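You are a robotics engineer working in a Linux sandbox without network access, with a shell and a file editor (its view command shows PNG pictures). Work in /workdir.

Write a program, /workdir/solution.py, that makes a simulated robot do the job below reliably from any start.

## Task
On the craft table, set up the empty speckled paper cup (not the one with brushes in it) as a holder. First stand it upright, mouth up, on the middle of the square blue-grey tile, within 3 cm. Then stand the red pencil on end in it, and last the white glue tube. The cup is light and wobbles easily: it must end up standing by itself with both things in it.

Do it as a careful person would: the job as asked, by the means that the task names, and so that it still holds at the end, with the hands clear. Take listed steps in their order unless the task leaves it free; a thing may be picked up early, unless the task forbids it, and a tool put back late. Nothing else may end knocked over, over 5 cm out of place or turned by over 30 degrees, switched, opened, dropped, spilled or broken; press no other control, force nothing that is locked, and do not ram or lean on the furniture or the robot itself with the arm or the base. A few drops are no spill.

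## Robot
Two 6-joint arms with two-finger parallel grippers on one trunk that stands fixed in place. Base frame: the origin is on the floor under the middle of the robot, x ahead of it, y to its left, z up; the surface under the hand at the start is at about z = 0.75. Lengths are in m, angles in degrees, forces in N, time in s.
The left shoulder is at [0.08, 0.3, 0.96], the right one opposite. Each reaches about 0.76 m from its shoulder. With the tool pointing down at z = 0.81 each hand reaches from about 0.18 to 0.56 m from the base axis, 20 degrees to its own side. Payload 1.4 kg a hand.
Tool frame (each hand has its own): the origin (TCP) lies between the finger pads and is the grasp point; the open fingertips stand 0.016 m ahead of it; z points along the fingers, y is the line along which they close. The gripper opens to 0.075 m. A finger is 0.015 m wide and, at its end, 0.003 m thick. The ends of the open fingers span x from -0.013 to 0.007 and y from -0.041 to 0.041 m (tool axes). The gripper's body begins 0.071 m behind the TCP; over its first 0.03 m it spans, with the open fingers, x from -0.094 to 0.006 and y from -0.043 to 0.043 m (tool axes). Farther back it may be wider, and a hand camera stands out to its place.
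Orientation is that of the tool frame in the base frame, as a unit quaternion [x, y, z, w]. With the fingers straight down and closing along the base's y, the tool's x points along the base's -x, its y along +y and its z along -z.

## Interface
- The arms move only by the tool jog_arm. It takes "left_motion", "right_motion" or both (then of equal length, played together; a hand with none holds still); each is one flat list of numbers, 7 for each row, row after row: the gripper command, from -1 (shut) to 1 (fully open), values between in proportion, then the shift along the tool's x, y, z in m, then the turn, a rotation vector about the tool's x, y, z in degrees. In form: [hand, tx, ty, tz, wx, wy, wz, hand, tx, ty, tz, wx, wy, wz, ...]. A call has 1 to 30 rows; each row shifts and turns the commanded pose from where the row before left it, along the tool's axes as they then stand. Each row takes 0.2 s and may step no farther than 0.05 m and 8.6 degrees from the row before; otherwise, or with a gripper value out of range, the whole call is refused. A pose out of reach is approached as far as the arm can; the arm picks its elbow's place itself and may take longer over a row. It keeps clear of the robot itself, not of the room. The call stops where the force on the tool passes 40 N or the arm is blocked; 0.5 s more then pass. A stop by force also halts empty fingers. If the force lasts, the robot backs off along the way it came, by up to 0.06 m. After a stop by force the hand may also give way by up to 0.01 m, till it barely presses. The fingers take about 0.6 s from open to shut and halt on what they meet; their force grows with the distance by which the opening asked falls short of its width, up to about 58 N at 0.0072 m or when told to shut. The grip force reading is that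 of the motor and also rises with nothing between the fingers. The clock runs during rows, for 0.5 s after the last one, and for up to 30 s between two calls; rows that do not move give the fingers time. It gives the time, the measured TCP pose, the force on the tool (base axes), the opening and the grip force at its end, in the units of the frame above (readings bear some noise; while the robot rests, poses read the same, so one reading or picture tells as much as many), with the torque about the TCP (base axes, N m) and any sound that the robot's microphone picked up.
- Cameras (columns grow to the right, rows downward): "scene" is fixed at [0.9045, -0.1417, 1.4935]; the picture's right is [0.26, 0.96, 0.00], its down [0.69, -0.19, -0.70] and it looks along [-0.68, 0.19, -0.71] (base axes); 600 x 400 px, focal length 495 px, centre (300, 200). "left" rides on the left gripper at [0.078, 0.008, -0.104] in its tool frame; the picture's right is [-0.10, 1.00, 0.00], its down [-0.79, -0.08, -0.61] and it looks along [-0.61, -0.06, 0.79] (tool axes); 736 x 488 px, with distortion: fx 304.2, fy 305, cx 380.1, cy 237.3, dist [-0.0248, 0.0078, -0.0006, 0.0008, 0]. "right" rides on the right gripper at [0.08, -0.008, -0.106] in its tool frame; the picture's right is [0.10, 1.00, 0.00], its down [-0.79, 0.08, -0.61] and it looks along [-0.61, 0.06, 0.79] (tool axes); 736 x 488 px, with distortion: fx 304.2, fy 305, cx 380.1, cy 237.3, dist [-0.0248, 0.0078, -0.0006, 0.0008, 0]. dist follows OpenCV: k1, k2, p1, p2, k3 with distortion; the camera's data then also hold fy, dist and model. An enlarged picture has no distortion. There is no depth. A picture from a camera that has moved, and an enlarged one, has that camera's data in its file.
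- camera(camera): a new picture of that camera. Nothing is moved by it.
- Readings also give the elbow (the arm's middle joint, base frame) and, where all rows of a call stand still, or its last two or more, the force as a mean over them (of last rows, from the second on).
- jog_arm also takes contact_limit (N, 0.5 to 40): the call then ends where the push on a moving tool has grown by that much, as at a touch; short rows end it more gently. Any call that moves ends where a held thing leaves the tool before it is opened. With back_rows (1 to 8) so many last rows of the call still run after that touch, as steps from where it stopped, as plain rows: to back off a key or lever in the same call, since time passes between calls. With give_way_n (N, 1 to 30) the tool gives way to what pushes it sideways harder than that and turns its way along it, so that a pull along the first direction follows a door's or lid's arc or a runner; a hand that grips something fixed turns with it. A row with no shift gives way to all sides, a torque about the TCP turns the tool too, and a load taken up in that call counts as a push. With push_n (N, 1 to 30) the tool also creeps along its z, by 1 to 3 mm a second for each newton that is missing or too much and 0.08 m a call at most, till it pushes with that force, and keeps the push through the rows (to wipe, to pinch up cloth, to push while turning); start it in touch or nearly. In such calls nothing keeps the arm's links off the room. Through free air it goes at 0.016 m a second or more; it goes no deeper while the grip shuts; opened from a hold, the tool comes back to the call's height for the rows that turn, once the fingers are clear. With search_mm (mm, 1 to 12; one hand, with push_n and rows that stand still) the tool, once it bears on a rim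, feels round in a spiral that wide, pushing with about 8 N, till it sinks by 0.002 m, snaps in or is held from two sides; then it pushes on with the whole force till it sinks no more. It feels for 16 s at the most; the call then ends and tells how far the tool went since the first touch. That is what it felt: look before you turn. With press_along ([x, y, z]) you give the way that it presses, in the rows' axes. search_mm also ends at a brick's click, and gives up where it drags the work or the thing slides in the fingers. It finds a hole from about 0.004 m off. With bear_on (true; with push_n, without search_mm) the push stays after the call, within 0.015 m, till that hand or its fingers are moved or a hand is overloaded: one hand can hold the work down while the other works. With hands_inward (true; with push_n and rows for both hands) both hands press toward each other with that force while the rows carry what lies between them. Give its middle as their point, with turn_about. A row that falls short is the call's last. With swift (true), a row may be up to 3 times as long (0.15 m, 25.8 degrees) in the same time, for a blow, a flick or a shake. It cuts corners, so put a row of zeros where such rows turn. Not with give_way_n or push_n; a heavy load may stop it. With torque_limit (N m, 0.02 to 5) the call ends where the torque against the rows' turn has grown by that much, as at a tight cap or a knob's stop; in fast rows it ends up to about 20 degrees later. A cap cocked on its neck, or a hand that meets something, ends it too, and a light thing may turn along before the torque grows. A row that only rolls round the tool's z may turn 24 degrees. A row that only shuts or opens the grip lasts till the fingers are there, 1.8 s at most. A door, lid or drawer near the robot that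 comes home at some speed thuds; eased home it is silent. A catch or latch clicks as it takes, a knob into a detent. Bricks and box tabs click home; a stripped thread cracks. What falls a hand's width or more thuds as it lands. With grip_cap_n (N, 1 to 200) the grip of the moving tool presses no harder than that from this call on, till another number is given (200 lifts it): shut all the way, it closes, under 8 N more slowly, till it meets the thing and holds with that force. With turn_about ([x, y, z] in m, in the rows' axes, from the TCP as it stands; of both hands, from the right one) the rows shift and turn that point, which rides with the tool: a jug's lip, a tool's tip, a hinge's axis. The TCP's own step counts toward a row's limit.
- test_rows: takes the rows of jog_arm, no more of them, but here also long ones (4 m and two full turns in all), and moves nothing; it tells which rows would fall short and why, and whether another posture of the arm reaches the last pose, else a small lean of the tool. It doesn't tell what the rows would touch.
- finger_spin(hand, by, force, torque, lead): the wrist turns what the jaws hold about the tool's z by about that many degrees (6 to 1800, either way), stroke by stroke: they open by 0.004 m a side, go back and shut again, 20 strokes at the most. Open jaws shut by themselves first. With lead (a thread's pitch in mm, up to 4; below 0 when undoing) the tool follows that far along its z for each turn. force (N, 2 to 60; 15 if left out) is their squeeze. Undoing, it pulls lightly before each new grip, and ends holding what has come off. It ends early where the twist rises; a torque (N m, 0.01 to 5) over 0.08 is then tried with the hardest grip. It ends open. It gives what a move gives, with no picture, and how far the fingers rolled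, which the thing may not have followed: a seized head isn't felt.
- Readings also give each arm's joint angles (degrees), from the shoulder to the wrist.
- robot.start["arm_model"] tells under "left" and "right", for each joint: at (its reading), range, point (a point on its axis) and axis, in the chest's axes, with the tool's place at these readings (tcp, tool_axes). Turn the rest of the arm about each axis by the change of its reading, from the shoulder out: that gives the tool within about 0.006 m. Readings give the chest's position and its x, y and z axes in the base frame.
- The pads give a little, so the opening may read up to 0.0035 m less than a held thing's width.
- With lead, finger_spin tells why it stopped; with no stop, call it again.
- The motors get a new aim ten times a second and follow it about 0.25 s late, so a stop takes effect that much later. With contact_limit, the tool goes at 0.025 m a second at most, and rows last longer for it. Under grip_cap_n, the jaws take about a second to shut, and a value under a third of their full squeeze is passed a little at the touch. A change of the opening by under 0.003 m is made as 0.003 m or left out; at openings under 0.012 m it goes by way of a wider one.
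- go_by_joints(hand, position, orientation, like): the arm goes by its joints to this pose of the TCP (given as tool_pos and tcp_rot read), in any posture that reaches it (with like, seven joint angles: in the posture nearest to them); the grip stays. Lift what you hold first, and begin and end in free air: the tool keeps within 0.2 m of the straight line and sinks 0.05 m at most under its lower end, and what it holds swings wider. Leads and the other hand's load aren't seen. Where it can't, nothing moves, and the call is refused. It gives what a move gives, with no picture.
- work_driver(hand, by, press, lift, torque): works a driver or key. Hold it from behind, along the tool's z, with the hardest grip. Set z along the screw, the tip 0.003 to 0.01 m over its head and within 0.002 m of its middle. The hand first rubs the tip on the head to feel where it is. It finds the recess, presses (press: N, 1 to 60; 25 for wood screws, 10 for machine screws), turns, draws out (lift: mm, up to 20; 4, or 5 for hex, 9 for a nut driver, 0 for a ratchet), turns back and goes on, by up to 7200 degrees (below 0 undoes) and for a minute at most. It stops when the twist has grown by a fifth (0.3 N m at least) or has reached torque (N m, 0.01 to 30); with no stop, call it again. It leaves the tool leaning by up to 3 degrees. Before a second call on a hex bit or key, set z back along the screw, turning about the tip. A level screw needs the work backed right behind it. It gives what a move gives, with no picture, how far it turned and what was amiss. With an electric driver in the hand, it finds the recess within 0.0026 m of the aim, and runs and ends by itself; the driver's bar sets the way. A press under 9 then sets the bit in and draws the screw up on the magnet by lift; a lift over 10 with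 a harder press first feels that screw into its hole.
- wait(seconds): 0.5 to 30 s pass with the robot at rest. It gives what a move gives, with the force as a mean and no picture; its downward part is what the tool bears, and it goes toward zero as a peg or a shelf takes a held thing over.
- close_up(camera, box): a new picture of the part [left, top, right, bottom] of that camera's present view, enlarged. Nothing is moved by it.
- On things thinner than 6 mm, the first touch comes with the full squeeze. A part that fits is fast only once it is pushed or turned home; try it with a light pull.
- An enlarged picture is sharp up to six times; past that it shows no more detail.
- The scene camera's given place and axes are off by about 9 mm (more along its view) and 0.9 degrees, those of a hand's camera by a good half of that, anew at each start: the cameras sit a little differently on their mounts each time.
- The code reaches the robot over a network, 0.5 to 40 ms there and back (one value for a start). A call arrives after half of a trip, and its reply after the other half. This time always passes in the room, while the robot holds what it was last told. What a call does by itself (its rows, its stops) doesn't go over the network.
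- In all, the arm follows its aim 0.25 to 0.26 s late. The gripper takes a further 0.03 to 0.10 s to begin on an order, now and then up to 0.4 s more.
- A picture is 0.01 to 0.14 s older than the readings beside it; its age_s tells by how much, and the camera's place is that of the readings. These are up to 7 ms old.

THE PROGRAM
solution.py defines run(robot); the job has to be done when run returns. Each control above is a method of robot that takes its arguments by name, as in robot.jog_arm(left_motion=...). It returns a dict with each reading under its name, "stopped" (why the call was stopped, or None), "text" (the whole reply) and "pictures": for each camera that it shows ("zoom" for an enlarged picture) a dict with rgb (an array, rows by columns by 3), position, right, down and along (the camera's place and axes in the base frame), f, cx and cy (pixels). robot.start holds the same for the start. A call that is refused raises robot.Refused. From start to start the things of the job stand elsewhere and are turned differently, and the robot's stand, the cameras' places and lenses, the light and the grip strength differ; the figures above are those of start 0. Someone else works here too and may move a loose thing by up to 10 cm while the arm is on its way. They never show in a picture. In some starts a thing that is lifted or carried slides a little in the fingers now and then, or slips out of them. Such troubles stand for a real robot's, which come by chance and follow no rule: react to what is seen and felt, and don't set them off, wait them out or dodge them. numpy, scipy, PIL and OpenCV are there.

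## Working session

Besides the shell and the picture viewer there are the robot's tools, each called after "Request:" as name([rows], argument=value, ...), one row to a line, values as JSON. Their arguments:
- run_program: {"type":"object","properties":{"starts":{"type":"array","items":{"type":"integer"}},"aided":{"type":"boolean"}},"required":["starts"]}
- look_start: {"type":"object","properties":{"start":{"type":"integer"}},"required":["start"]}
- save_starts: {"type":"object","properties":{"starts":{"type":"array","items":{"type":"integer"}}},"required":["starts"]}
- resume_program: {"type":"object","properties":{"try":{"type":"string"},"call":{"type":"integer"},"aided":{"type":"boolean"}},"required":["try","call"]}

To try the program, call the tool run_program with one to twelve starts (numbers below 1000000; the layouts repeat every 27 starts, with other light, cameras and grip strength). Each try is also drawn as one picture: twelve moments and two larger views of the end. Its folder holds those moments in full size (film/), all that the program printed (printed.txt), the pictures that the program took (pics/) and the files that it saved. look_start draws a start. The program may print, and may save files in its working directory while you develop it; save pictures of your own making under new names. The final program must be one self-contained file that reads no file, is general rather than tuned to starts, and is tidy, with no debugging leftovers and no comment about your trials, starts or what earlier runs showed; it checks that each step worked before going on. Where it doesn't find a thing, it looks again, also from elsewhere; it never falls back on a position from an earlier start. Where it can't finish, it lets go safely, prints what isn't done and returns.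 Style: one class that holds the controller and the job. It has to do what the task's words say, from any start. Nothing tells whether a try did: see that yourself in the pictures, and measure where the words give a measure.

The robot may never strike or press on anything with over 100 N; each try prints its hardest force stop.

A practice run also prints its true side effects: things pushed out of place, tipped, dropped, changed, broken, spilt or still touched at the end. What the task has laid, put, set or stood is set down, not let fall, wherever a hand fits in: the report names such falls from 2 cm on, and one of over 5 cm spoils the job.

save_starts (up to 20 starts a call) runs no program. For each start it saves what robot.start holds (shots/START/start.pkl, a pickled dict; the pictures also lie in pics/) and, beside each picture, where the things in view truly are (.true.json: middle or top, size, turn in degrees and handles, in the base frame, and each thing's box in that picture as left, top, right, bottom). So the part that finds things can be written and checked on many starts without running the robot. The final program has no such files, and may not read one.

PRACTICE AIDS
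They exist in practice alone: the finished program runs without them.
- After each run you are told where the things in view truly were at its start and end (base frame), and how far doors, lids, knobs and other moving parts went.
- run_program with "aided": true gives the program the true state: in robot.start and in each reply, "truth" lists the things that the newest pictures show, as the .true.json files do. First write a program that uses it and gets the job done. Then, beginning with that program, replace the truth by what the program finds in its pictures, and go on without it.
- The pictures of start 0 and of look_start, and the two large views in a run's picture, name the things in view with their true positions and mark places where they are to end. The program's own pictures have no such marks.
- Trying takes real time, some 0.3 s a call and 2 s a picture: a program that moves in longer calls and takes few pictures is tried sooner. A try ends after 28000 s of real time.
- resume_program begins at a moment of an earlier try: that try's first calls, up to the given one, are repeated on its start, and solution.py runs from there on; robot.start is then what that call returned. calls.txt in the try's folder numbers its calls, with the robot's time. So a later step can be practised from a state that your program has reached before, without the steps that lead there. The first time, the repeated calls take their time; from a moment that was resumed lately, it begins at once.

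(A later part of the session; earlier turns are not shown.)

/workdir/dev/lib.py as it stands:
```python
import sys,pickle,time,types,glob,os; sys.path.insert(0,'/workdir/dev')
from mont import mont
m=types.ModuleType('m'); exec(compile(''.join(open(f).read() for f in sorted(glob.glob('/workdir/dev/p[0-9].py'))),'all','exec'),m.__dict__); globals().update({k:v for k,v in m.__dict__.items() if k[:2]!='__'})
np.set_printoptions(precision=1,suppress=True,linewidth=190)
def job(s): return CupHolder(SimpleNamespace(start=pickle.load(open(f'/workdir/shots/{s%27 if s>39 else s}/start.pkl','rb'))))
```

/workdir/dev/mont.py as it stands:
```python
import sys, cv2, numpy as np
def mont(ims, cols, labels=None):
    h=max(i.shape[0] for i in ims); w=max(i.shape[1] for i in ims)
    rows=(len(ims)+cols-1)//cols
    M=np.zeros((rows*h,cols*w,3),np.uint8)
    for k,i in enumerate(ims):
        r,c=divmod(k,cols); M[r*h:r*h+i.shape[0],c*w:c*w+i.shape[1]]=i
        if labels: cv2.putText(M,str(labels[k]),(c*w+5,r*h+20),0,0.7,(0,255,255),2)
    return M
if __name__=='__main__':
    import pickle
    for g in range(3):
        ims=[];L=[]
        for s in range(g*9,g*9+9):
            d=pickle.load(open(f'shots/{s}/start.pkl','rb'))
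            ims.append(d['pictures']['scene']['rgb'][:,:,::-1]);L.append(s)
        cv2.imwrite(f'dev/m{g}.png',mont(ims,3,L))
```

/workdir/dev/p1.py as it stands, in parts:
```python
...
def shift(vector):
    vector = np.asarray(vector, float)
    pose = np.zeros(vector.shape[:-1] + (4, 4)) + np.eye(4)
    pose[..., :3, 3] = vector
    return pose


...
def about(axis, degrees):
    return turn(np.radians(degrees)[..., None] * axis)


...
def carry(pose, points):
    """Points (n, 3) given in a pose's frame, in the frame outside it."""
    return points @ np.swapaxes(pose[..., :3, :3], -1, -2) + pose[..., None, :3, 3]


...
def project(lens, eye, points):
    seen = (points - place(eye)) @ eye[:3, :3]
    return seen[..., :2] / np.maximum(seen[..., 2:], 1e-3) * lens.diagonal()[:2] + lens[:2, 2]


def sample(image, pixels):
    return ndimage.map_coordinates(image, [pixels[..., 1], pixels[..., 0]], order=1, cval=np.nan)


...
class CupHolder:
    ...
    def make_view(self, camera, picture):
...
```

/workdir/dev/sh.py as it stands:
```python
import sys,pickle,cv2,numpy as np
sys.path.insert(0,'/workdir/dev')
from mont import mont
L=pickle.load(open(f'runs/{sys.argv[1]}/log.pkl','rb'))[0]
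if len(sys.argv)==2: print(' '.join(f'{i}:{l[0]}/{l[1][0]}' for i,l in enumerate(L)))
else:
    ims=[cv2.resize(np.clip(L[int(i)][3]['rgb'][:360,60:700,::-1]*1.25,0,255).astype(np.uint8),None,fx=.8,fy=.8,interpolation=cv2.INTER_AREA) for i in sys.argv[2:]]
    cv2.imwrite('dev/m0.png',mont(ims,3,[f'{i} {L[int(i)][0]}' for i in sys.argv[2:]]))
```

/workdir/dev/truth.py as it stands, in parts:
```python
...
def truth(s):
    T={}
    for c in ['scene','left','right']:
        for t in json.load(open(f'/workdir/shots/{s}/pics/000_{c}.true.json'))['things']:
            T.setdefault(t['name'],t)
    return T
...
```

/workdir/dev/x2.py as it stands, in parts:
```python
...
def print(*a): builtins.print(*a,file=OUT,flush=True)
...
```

Request:
run_program(starts=[1,3], aided=true)

```text
start 1: the program ran to its end; ended at 213 s after 119 calls; force stops 0; side effects: none; picture: runs/009_start1/film.png
truly, at the start (base frame, m): paper cup middle [0.602, 0.018, 0.806], turned -90.0 degrees; work tile top [0.42, 0.0, 0.756], turned -90.0 degrees; pencil middle [0.391, 0.195, 0.754], turned -174.0 degrees; glue tube middle [0.441, -0.147, 0.756], turned -86.0 degrees; mobile phone middle [0.377, -0.349, 0.755], turned -83.0 degrees; clay cat charm middle [0.46, -0.29, 0.757], turned -90.0 degrees; unpainted heart middle [0.434, 0.3, 0.754], turned -80.0 degrees; unpainted bear middle [0.371, 0.26, 0.754], turned -75.0 degrees; unpainted bear middle [0.351, 0.33, 0.754], turned -110.0 degrees; yellow swivel ring middle [0.455, -0.267, 0.752], turned to -0.0 degrees (shut -100.0, open 100.0); phone side button middle [0.412, -0.384, 0.755], slid to -0.0 (shut 0.0, open 0.001); unpainted heart middle [0.449, 0.366, 0.754], turned -125.0 degrees; bear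 key charm middle [0.446, -0.217, 0.754], turned -90.0 degrees; acrylic clay roller middle [0.41, 0.443, 0.762], turned -87.0 degrees; clay star bead middle [0.462, -0.166, 0.754], turned -91.0 degrees; case snap tab middle [0.57, -0.202, 0.817], turned to -0.0 degrees (shut 0.0, open 25.0)
truly, at the end (base frame, m): paper cup middle [0.426, 0.002, 0.812], turned -95.0 degrees; work tile top [0.42, 0.0, 0.756], turned -90.0 degrees; pencil middle [0.447, -0.01, 0.843], turned 142.0 degrees; glue tube middle [0.441, -0.145, 0.756], turned -88.0 degrees; glue cap middle [0.491, -0.144, 0.759], turned -88.0 degrees; clay star bead middle [0.462, -0.166, 0.754], turned -91.0 degrees; star key clasp middle [0.461, -0.102, 0.752], turned -90.0 degrees; blue clasp gate middle [0.455, -0.097, 0.752], turned to -0.0 degrees (shut 0.0, open 28.0); blue swivel ring middle [0.467, -0.09, 0.752], turned to -0.0 degrees (shut 0.0, open 360.0); pliers handle middle [0.554, -0.109, 0.754], turned to -0.0 degrees (shut 0.0, open 34.0); crumpled tissue middle [0.543, -0.089, 0.757]; bear key charm middle [0.446, -0.217, 0.754], turned -90.0 degrees; chain link middle [0.464, -0.226, 0.753], turned to 0.0 degrees (shut -100.0, open 100.0); chain link middle [0.466, -0.231, 0.752], turned to -0.0 degrees (shut -100.0, open 100.0); chain link middle [0.466, -0.236, 0.751], turned to -1.0 degrees (shut -100.0, open 100.0); case snap tab middle [0.57, -0.202, 0.817], turned to -0.0 degrees (shut 0.0, open 25.0)
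truly, parts that move: yellow swivel ring turns from -100 (shut) to 100 (open) degrees: -0 at the start, -0 to -0 on the way, -0 at the end; phone side button slides from 0 (shut) to 1 (open) mm: -0 at the start, -0 to -0 on the way, -0 at the end; case snap tab turns from 0 (shut) to 25 (open) degrees: -0 at the start, -0 to -0 on the way, -0 at the end; blue clasp gate turns from 0 (shut) to 28 (open) degrees: -0 at the start, -0 to -0 on the way, -0 at the end; blue swivel ring turns from 0 (shut) to 360 (open) degrees: -0 at the start, -0 to -0 on the way, -0 at the end; case lid turns from 0 (shut) to 136 (open) degrees: 136.2 at the start, 136.2 to 136.2 on the way, 136.2 at the end; box flap turns from 178 (shut) to 0 (open) degrees: -0 at the start, -0 to -0 on the way, -0 at the end; pliers handle turns from 0 (shut) to 34 (open) degrees: -0 at the start, -0 to -0 on the way, -0 at the end

start 3: the program ran to its end; ended at 157 s after 76 calls; force stops 0; side effects: none; picture: runs/009_start3/film.png
truly, at the start (base frame, m): paper cup middle [0.602, 0.018, 0.806], turned -90.0 degrees; work tile top [0.351, -0.002, 0.756], turned 3.0 degrees; pencil middle [0.543, 0.159, 0.754], turned -159.0 degrees; glue tube middle [0.441, -0.147, 0.756], turned -86.0 degrees; mobile phone middle [0.377, -0.349, 0.755], turned -83.0 degrees; unpainted heart middle [0.434, 0.3, 0.754], turned -80.0 degrees; clay cat charm middle [0.46, -0.29, 0.757], turned -90.0 degrees; unpainted bear middle [0.371, 0.26, 0.754], turned -75.0 degrees; unpainted bear middle [0.351, 0.33, 0.754], turned -110.0 degrees; yellow swivel ring middle [0.455, -0.267, 0.752], turned to -0.0 degrees (shut -100.0, open 100.0); unpainted heart middle [0.449, 0.366, 0.754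], turned -125.0 degrees; bear key charm middle [0.446, -0.217, 0.754], turned -90.0 degrees; acrylic clay roller middle [0.41, 0.443, 0.762], turned -87.0 degrees; clay star bead middle [0.462, -0.166, 0.754], turned -91.0 degrees; case snap tab middle [0.57, -0.202, 0.817], turned to -0.0 degrees (shut 0.0, open 25.0); findings case middle [0.566, -0.289, 0.758], turned -15.0 degrees
truly, at the end (base frame, m): paper cup middle [0.354, -0.001, 0.812], turned -97.0 degrees; work tile top [0.351, -0.002, 0.756], turned 3.0 degrees; pencil middle [0.566, 0.148, 0.754], turned -155.0 degrees; glue tube middle [0.441, -0.147, 0.756], turned -86.0 degrees; varnish pot lid middle [0.7, 0.33, 0.789], turned -90.0 degrees; varnish pot middle [0.7, 0.33, 0.771], turned -90.0 degrees; unpainted heart middle [0.434, 0.3, 0.754], turned -80.0 degrees; box flap middle [0.72, 0.007, 0.777], turned to -0.0 degrees (shut 178.0, open 0.0); glazed work tile middle [0.351, -0.002, 0.753], turned 3.0 degrees; bottle cap middle [0.612, -0.054, 0.841], turned -43.0 degrees; paint bottle middle [0.612, -0.054, 0.796], turned -43.0 degrees; unpainted heart middle [0.449, 0.366, 0.754], turned -125.0 degrees; unpainted bear middle [0.371, 0.26, 0.754], turned -75.0 degrees; oval clay blank middle [0.682, -0.056, 0.778], turned -94.0 degrees; oval clay blank middle [0.668, -0.06, 0.771], turned -94.0 degrees; jewellery pliers middle [0.571, -0.076, 0.754], turned -90.0 degrees
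truly, parts that move: yellow swivel ring turns from -100 (shut) to 100 (open) degrees: -0 at the start, -0 to -0 on the way, -0 at the end; case snap tab turns from 0 (shut) to 25 (open) degrees: -0 at the start, -0 to -0 on the way, -0 at the end; blue clasp gate turns from 0 (shut) to 28 (open) degrees: -0 at the start, -0 to -0 on the way, -0 at the end; blue swivel ring turns from 0 (shut) to 360 (open) degrees: -0 at the start, -0 to -0 on the way, -0 at the end; pliers handle turns from 0 (shut) to 34 (open) degrees: -0 at the start, -0 to -0 on the way, -0 at the end; case lid turns from 0 (shut) to 136 (open) degrees: 136.2 at the start, 136.2 to 136.2 on the way, 136.2 at the end; box flap turns from 178 (shut) to 0 (open) degrees: -0 at the start, -0 to -0 on the way, -0 at the end; pink clasp gate turns from 0 (shut) to 28 (open) degrees: -0 at the start, -0 to -0 on the way, -0 at the end
```

```bash
cd /workdir; for s in 1 3; do tail -n +9 runs/009_start$s/out.txt; done
```

```text
seen pen [391 195 754] y-174 t0 0.0749
plan 2.5 [-14.4   1.5 138.3] [ 96.9 -13.6 -20.8] False
z [ 0.4 -0.4  3.6] [-4.9, -0.1, 3.0]
push [ 0.8 -0.4  3.5] [-2.7, 0.4, 4.3] None 
push [ 1.4 -0.5  3.7] [-3.6, 0.6, 5.0] None 
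shut pen [391 196 754] y-171 t150 0.0066
z [1.2 0.6 1.8] [-1.7, -0.7, 4.5] 39.3
lift pen [389 196 781] y-171 t150 0.0066
ins 0.0 -39.0 10.0 0.0228 [ 37.7  19.9 122.4 -22.8  89.3   0.3]
hover pen [443  -6 968] y141 t105 pap [425   3 812] y-95 t0 0.0066
in pen [443  -7 845] y142 t106 pap [426   2 812] y-95 t0 0.0066
want [443.5 -11.8 848.7]
rel pen [447 -10 843] y142 t109 pap [426   2 812] y-95 t0 0.0187
back pen [447 -10 843] y142 t109 pap [426   2 812] y-95 t0 0.0187
seen glu [ 441 -147  756] y-86 t86 0.0749
plan 7.0 [ -6.8   0.  101.5] [99.8  0.  -7. ] False
z [2.3 1.3 4.9] [0.8, -0.1, 0.3]
push [2.5 0.5 2.7] [1.0, 0.0, 4.4] None 
push [2.2 1.2 2.7] [2.4, 0.7, 5.6] None 
shut glu [ 441 -148  756] y-88 t86 0.009
z [ 2.7 -1.8  2.3] [0.7, 0.5, 4.7] 14.8
lift glu [ 441 -145  764] y-89 t76 0.0101
ins 1.6 40.0 10.0 0.0086 [ 34.3  27.3 131.9 -47.6  75.4   1.5]
ERR the left arm was stopped on its way: stopped in row 1 (right hand): the held thing left the tool; the commanded pose is now the measured one
seen pen [543 159 754] y-159 t0 0.075
plan 6.0 [-17.5   3.  134.1] [ 94.7 -27.1  17.4] False
z [ 2.  -1.4  3.2] [4.6, -1.0, 1.8]
push [ 2.  -1.4 -0.7] [-1.1, 0.0, 3.6] None 
push [ 1.5 -1.2 -1.4] [0.6, -1.4, 4.0] None 
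shut pen [545 156 754] y-159 t1 0.0066
z [ 3.3  0.  -4.5] [-2.7, 0.6, 4.6] 30.7
lift pen [540 156 791] y-159 t1 0.0066
ins 0.1 -45.0 20.0 0.0239 [ 44.7  24.1 148.2 -74.7  89.9  -2.4]
ERR the left arm was stopped on its way: stopped in row 4 (left hand): the held thing left the tool; the commanded pose is now the measured one
```

```bash
cd /workdir; python3 dev/sh.py 009_start1 | cut -c150-; python3 dev/sh.py 009_start3 | cut -c150-; tail -8 runs/009_start3/calls.txt | cut -c1-260; python3 dev/sh.py 009_start1 22 24 25 27 28 31 38 40 41
```

```text
 19:/l 20:/l 21:/l 22:pre/l 23:at/l 24:shut/l 25:lift/l 26:/r 27:hover/l 28:hover/r 29:hover/s 30:in/l 31:in/r 32:rel/l 33:rel/r 34:back/l 35:back/r 36:/r 37:/r 38:pre/r 39:at/r 40:shut/r 41:lift/r
 19:/l 20:/l 21:/l 22:pre/l 23:at/l 24:shut/l 25:lift/l 26:/r
69 145.6 s camera
70 147.3 s jog_arm
71 148.9 s jog_arm
72 150.0 s jog_arm
73 150.0 s camera
74 154.7 s jog_arm
75 154.7 s camera
76 157.0 s jog_arm
```

View /workdir/dev/m0.png

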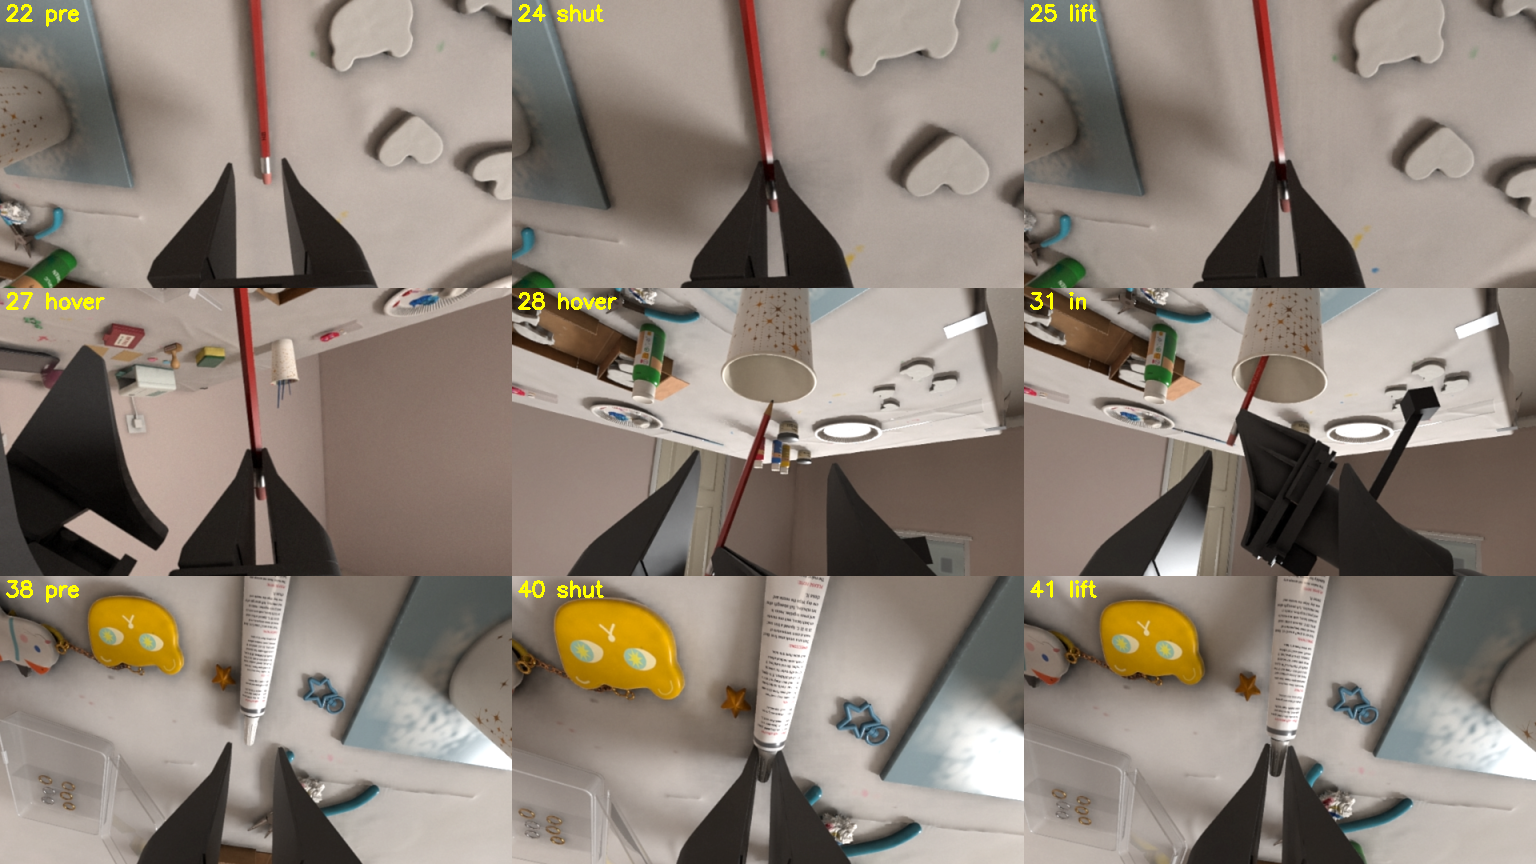

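```bash
cd /workdir; cat >> dev/lib.py <<'EOF'
def load(run):
    """job with its calibration, and the logged views (each with .truth, .tag)"""
    D=pickle.load(open(f'/workdir/runs/{run}/log.pkl','rb')); L,err,tile,off=D[:4]
    J=job(int(run.split('start')[1])); J.errors=err; J.tile=tile; J.off=off; J.cup=None; V=[]
    for tag,c,r,pic,t in L:
        J.reading=r; v=J.make_view(c,pic); v.truth=t; v.tag=tag; v.reading=r; V.append(v)
    return J,V
EOF
cat > dev/a.py <<'EOF'
from lib import *
def plain(view):
    seen = view.hidden == 0
    bright = seen & (view.light > np.percentile(view.light[seen], 60))
    red, blue = (cv2.GaussianBlur(image - np.median(image[bright]), (0, 0), 1.5) for image in (view.red, view.blue))
    fine=cv2.GaussianBlur(view.light,(0,0),0.6)-cv2.GaussianBlur(view.light,(0,0),2.0)
    fine=np.sqrt(cv2.GaussianBlur(fine*fine,(0,0),1.5))
    print(np.percentile(fine[bright],[20,50]).round(4)*1000)
    return np.clip(fine/.03,0,1),np.clip(np.hypot(red,blue/1.5)/.1,0,1)
ims=[]
for run,ks in [('008_start1',[36,37]),('008_start3',[36,37])]:
    J,V=load(run)
    for k in ks:
        v=V[k]; im=np.clip(v.rgb[:300,100:660,::-1]*1.3,0,255).astype(np.uint8); a,b=plain(v)
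        ims+=[im,(np.dstack([0*a,a,b])[:300,100:660]*255).astype(np.uint8)]
cv2.imwrite('dev/m0.png',mont(ims,2))
EOF
python3 dev/a.py
```

```text
[1.4 2.8]
[1.3 2.2]
[2. 3.]
[1.8 2.5]
```

View /workdir/dev/m0.png

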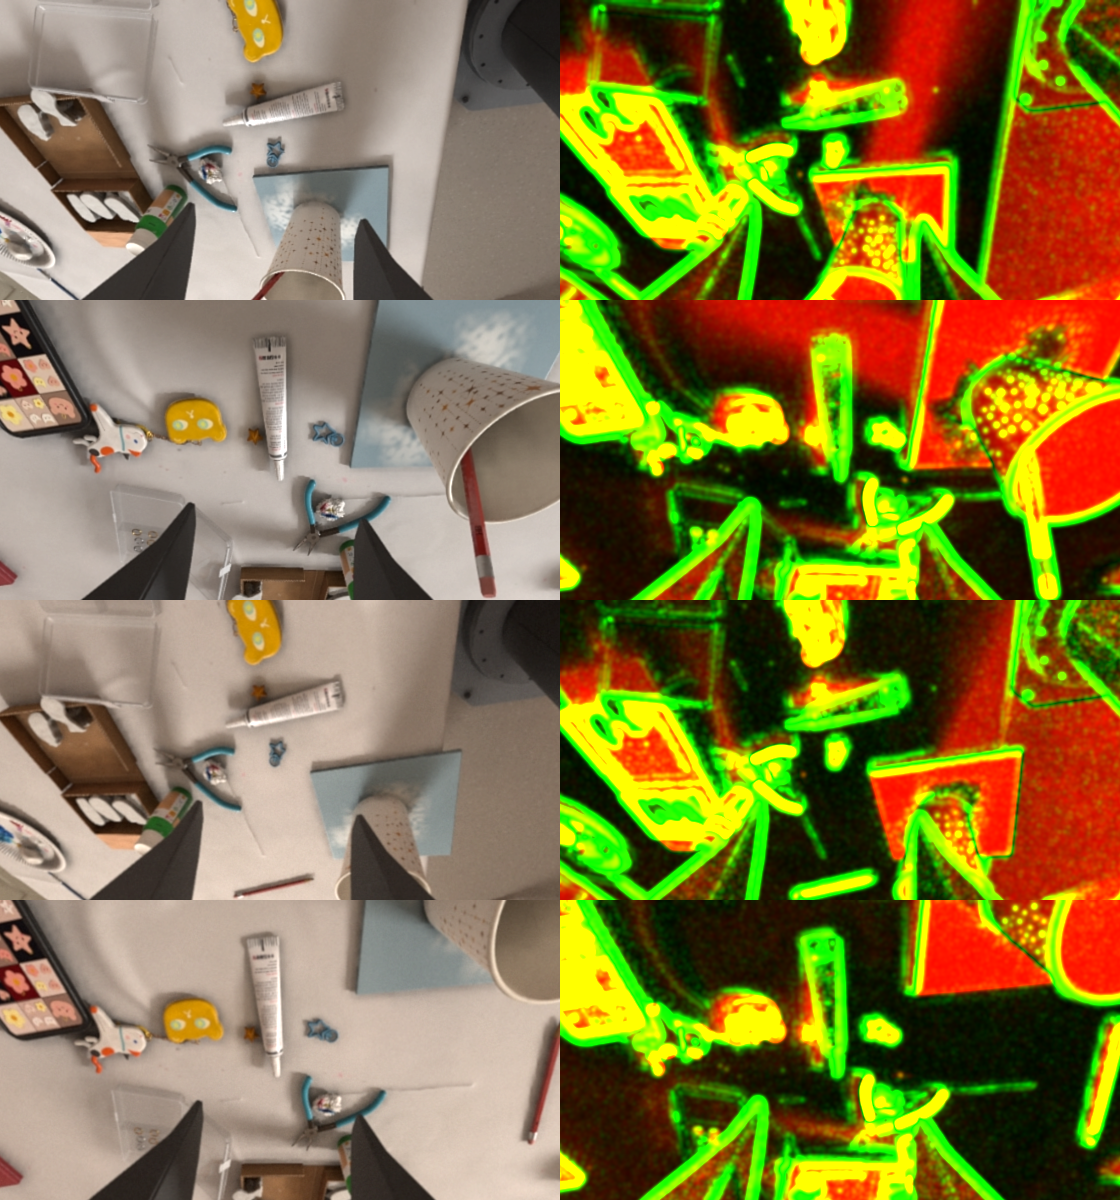

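```bash
cd /workdir; cat > dev/a.py <<'EOF'
from lib import *
ims=[];ims2=[]
def strip(v,c,yaw,z,L=.1,W=.025,st=.0004):
    a,b=np.meshgrid(np.arange(-L,L,st),np.arange(-W,W,st)); P=carry(shift([c[0],c[1],z])@about(Z,yaw),np.stack([a,b,0*a],-1).reshape(-1,3))
    uv=project(v.lens,v.eye,P).reshape(a.shape+(2,)).astype(np.float32)
    return cv2.remap(np.clip(v.rgb[...,::-1]*1.25,0,255).astype(np.uint8),uv,None,cv2.INTER_CUBIC),uv
for run,kp,kt in [('008_start1',[20,21,22],[36,37,43]),('008_start3',[20,21,22],[36,37,43]),('009_start1',[1,3,7],[1,3,7])]:
    J,V=load(run)
    for k in kp:
        v=V[k]; t=v.truth.get('pencil')
        if not t: continue
        im,uv=strip(v,np.array(t['centre'])+J.off,t['yaw'],.754); ims.append(im)
        r=sample(v.red,uv)[50:75]; print(run,k,(np.nanmax(r,0)[::15]*10).round().astype(int))
    for k in kt:
        v=V[k]; t=v.truth.get('glue tube')
        if t: ims2.append(strip(v,np.array(t['centre'])+J.off,t['yaw']+90,.756)[0])
cv2.imwrite('dev/m0.png',mont(ims+ims2,3))
EOF
python3 dev/a.py 2>&1 | grep -v -i warn; cp dev/m0.png dev/m1.png; python3 dev/sh.py 008_start3 9 10 11 13 15 17
```

```text
  r=sample(v.red,uv)[50:75]; print(run,k,(np.nanmax(r,0)[::15]*10).round().astype(int))
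  r=sample(v.red,uv)[50:75]; print(run,k,(np.nanmax(r,0)[::15]*10).round().astype(int))
008_start1 20 [                   1                    1                    1                    3                    3                    1                    2                    8                    8
                    8                    8                    8                    8                    9                    8                    8                    8                    8
                    8                    8                    8                    8                    9                    8                    8                    9                    8
                    8                    8                    6                    3                    3                    1 -9223372036854775808]
008_start1 21 [ 1  1  1  4  3  1  2  9  9  9  9  9  9 10 10  9  9 10 10 10 10 11 10 10 10 10 10 10  9  7  3  3  1  1]
008_start1 22 [                   1                    1                    1                    4                    4                    1                    1                    9                   11
                   10                   10                   10                   10                   10                   10                   10                    9                    9
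                    9                    9                    9                    8                    5 -9223372036854775808 -9223372036854775808 -9223372036854775808 -9223372036854775808
 -9223372036854775808 -9223372036854775808 -9223372036854775808 -9223372036854775808 -9223372036854775808 -9223372036854775808 -9223372036854775808]
008_start3 20 [                   1                    1                    1                    2                    2                    1                    2                    4                    4
                    4                    4                    4                    4                    4                    4                    4                    4                    4
                    3                    3                    4                    4                    3                    3                    3                    3                    3
                    3                    3                    2                    1 -9223372036854775808 -9223372036854775808 -9223372036854775808]
008_start3 21 [1 1 1 4 2 1 2 9 9 8 8 9 9 9 9 8 8 8 8 8 8 7 7 7 6 6 6 5 5 4 2 1 1 1]
008_start3 22 [                   1                    1                    1                    4                    2                    1                    2                    5                    5
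                    4                    5                    5                    5                    5                    5                    5                    5                    5
                    5                    5 -9223372036854775808 -9223372036854775808 -9223372036854775808 -9223372036854775808 -9223372036854775808 -9223372036854775808 -9223372036854775808
 -9223372036854775808 -9223372036854775808 -9223372036854775808 -9223372036854775808 -9223372036854775808 -9223372036854775808 -9223372036854775808]
009_start1 1 [0 1 2 3 1 1 3 4 4 4 4 4 4 4 4 4 4 4 4 4 4 4 4 5 6 6 6 6 6 3 2 1 1 1]
009_start1 3 [0 0 1 4 1 1 3 7 7 7 7 7 7 8 7 1 1 1 1 1 1 7 9 9 8 8 7 7 7 6 3 2 1 1]
009_start1 7 [-9223372036854775808 -9223372036854775808 -9223372036854775808 -9223372036854775808 -9223372036854775808 -9223372036854775808 -9223372036854775808 -9223372036854775808 -9223372036854775808
 -9223372036854775808 -9223372036854775808 -9223372036854775808 -9223372036854775808 -9223372036854775808 -9223372036854775808 -9223372036854775808 -9223372036854775808 -9223372036854775808
 -9223372036854775808 -9223372036854775808 -9223372036854775808 -9223372036854775808                    7                   10                   10                   10                   10
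                   10                    9                    9                    3                    3                    1                    1]
```

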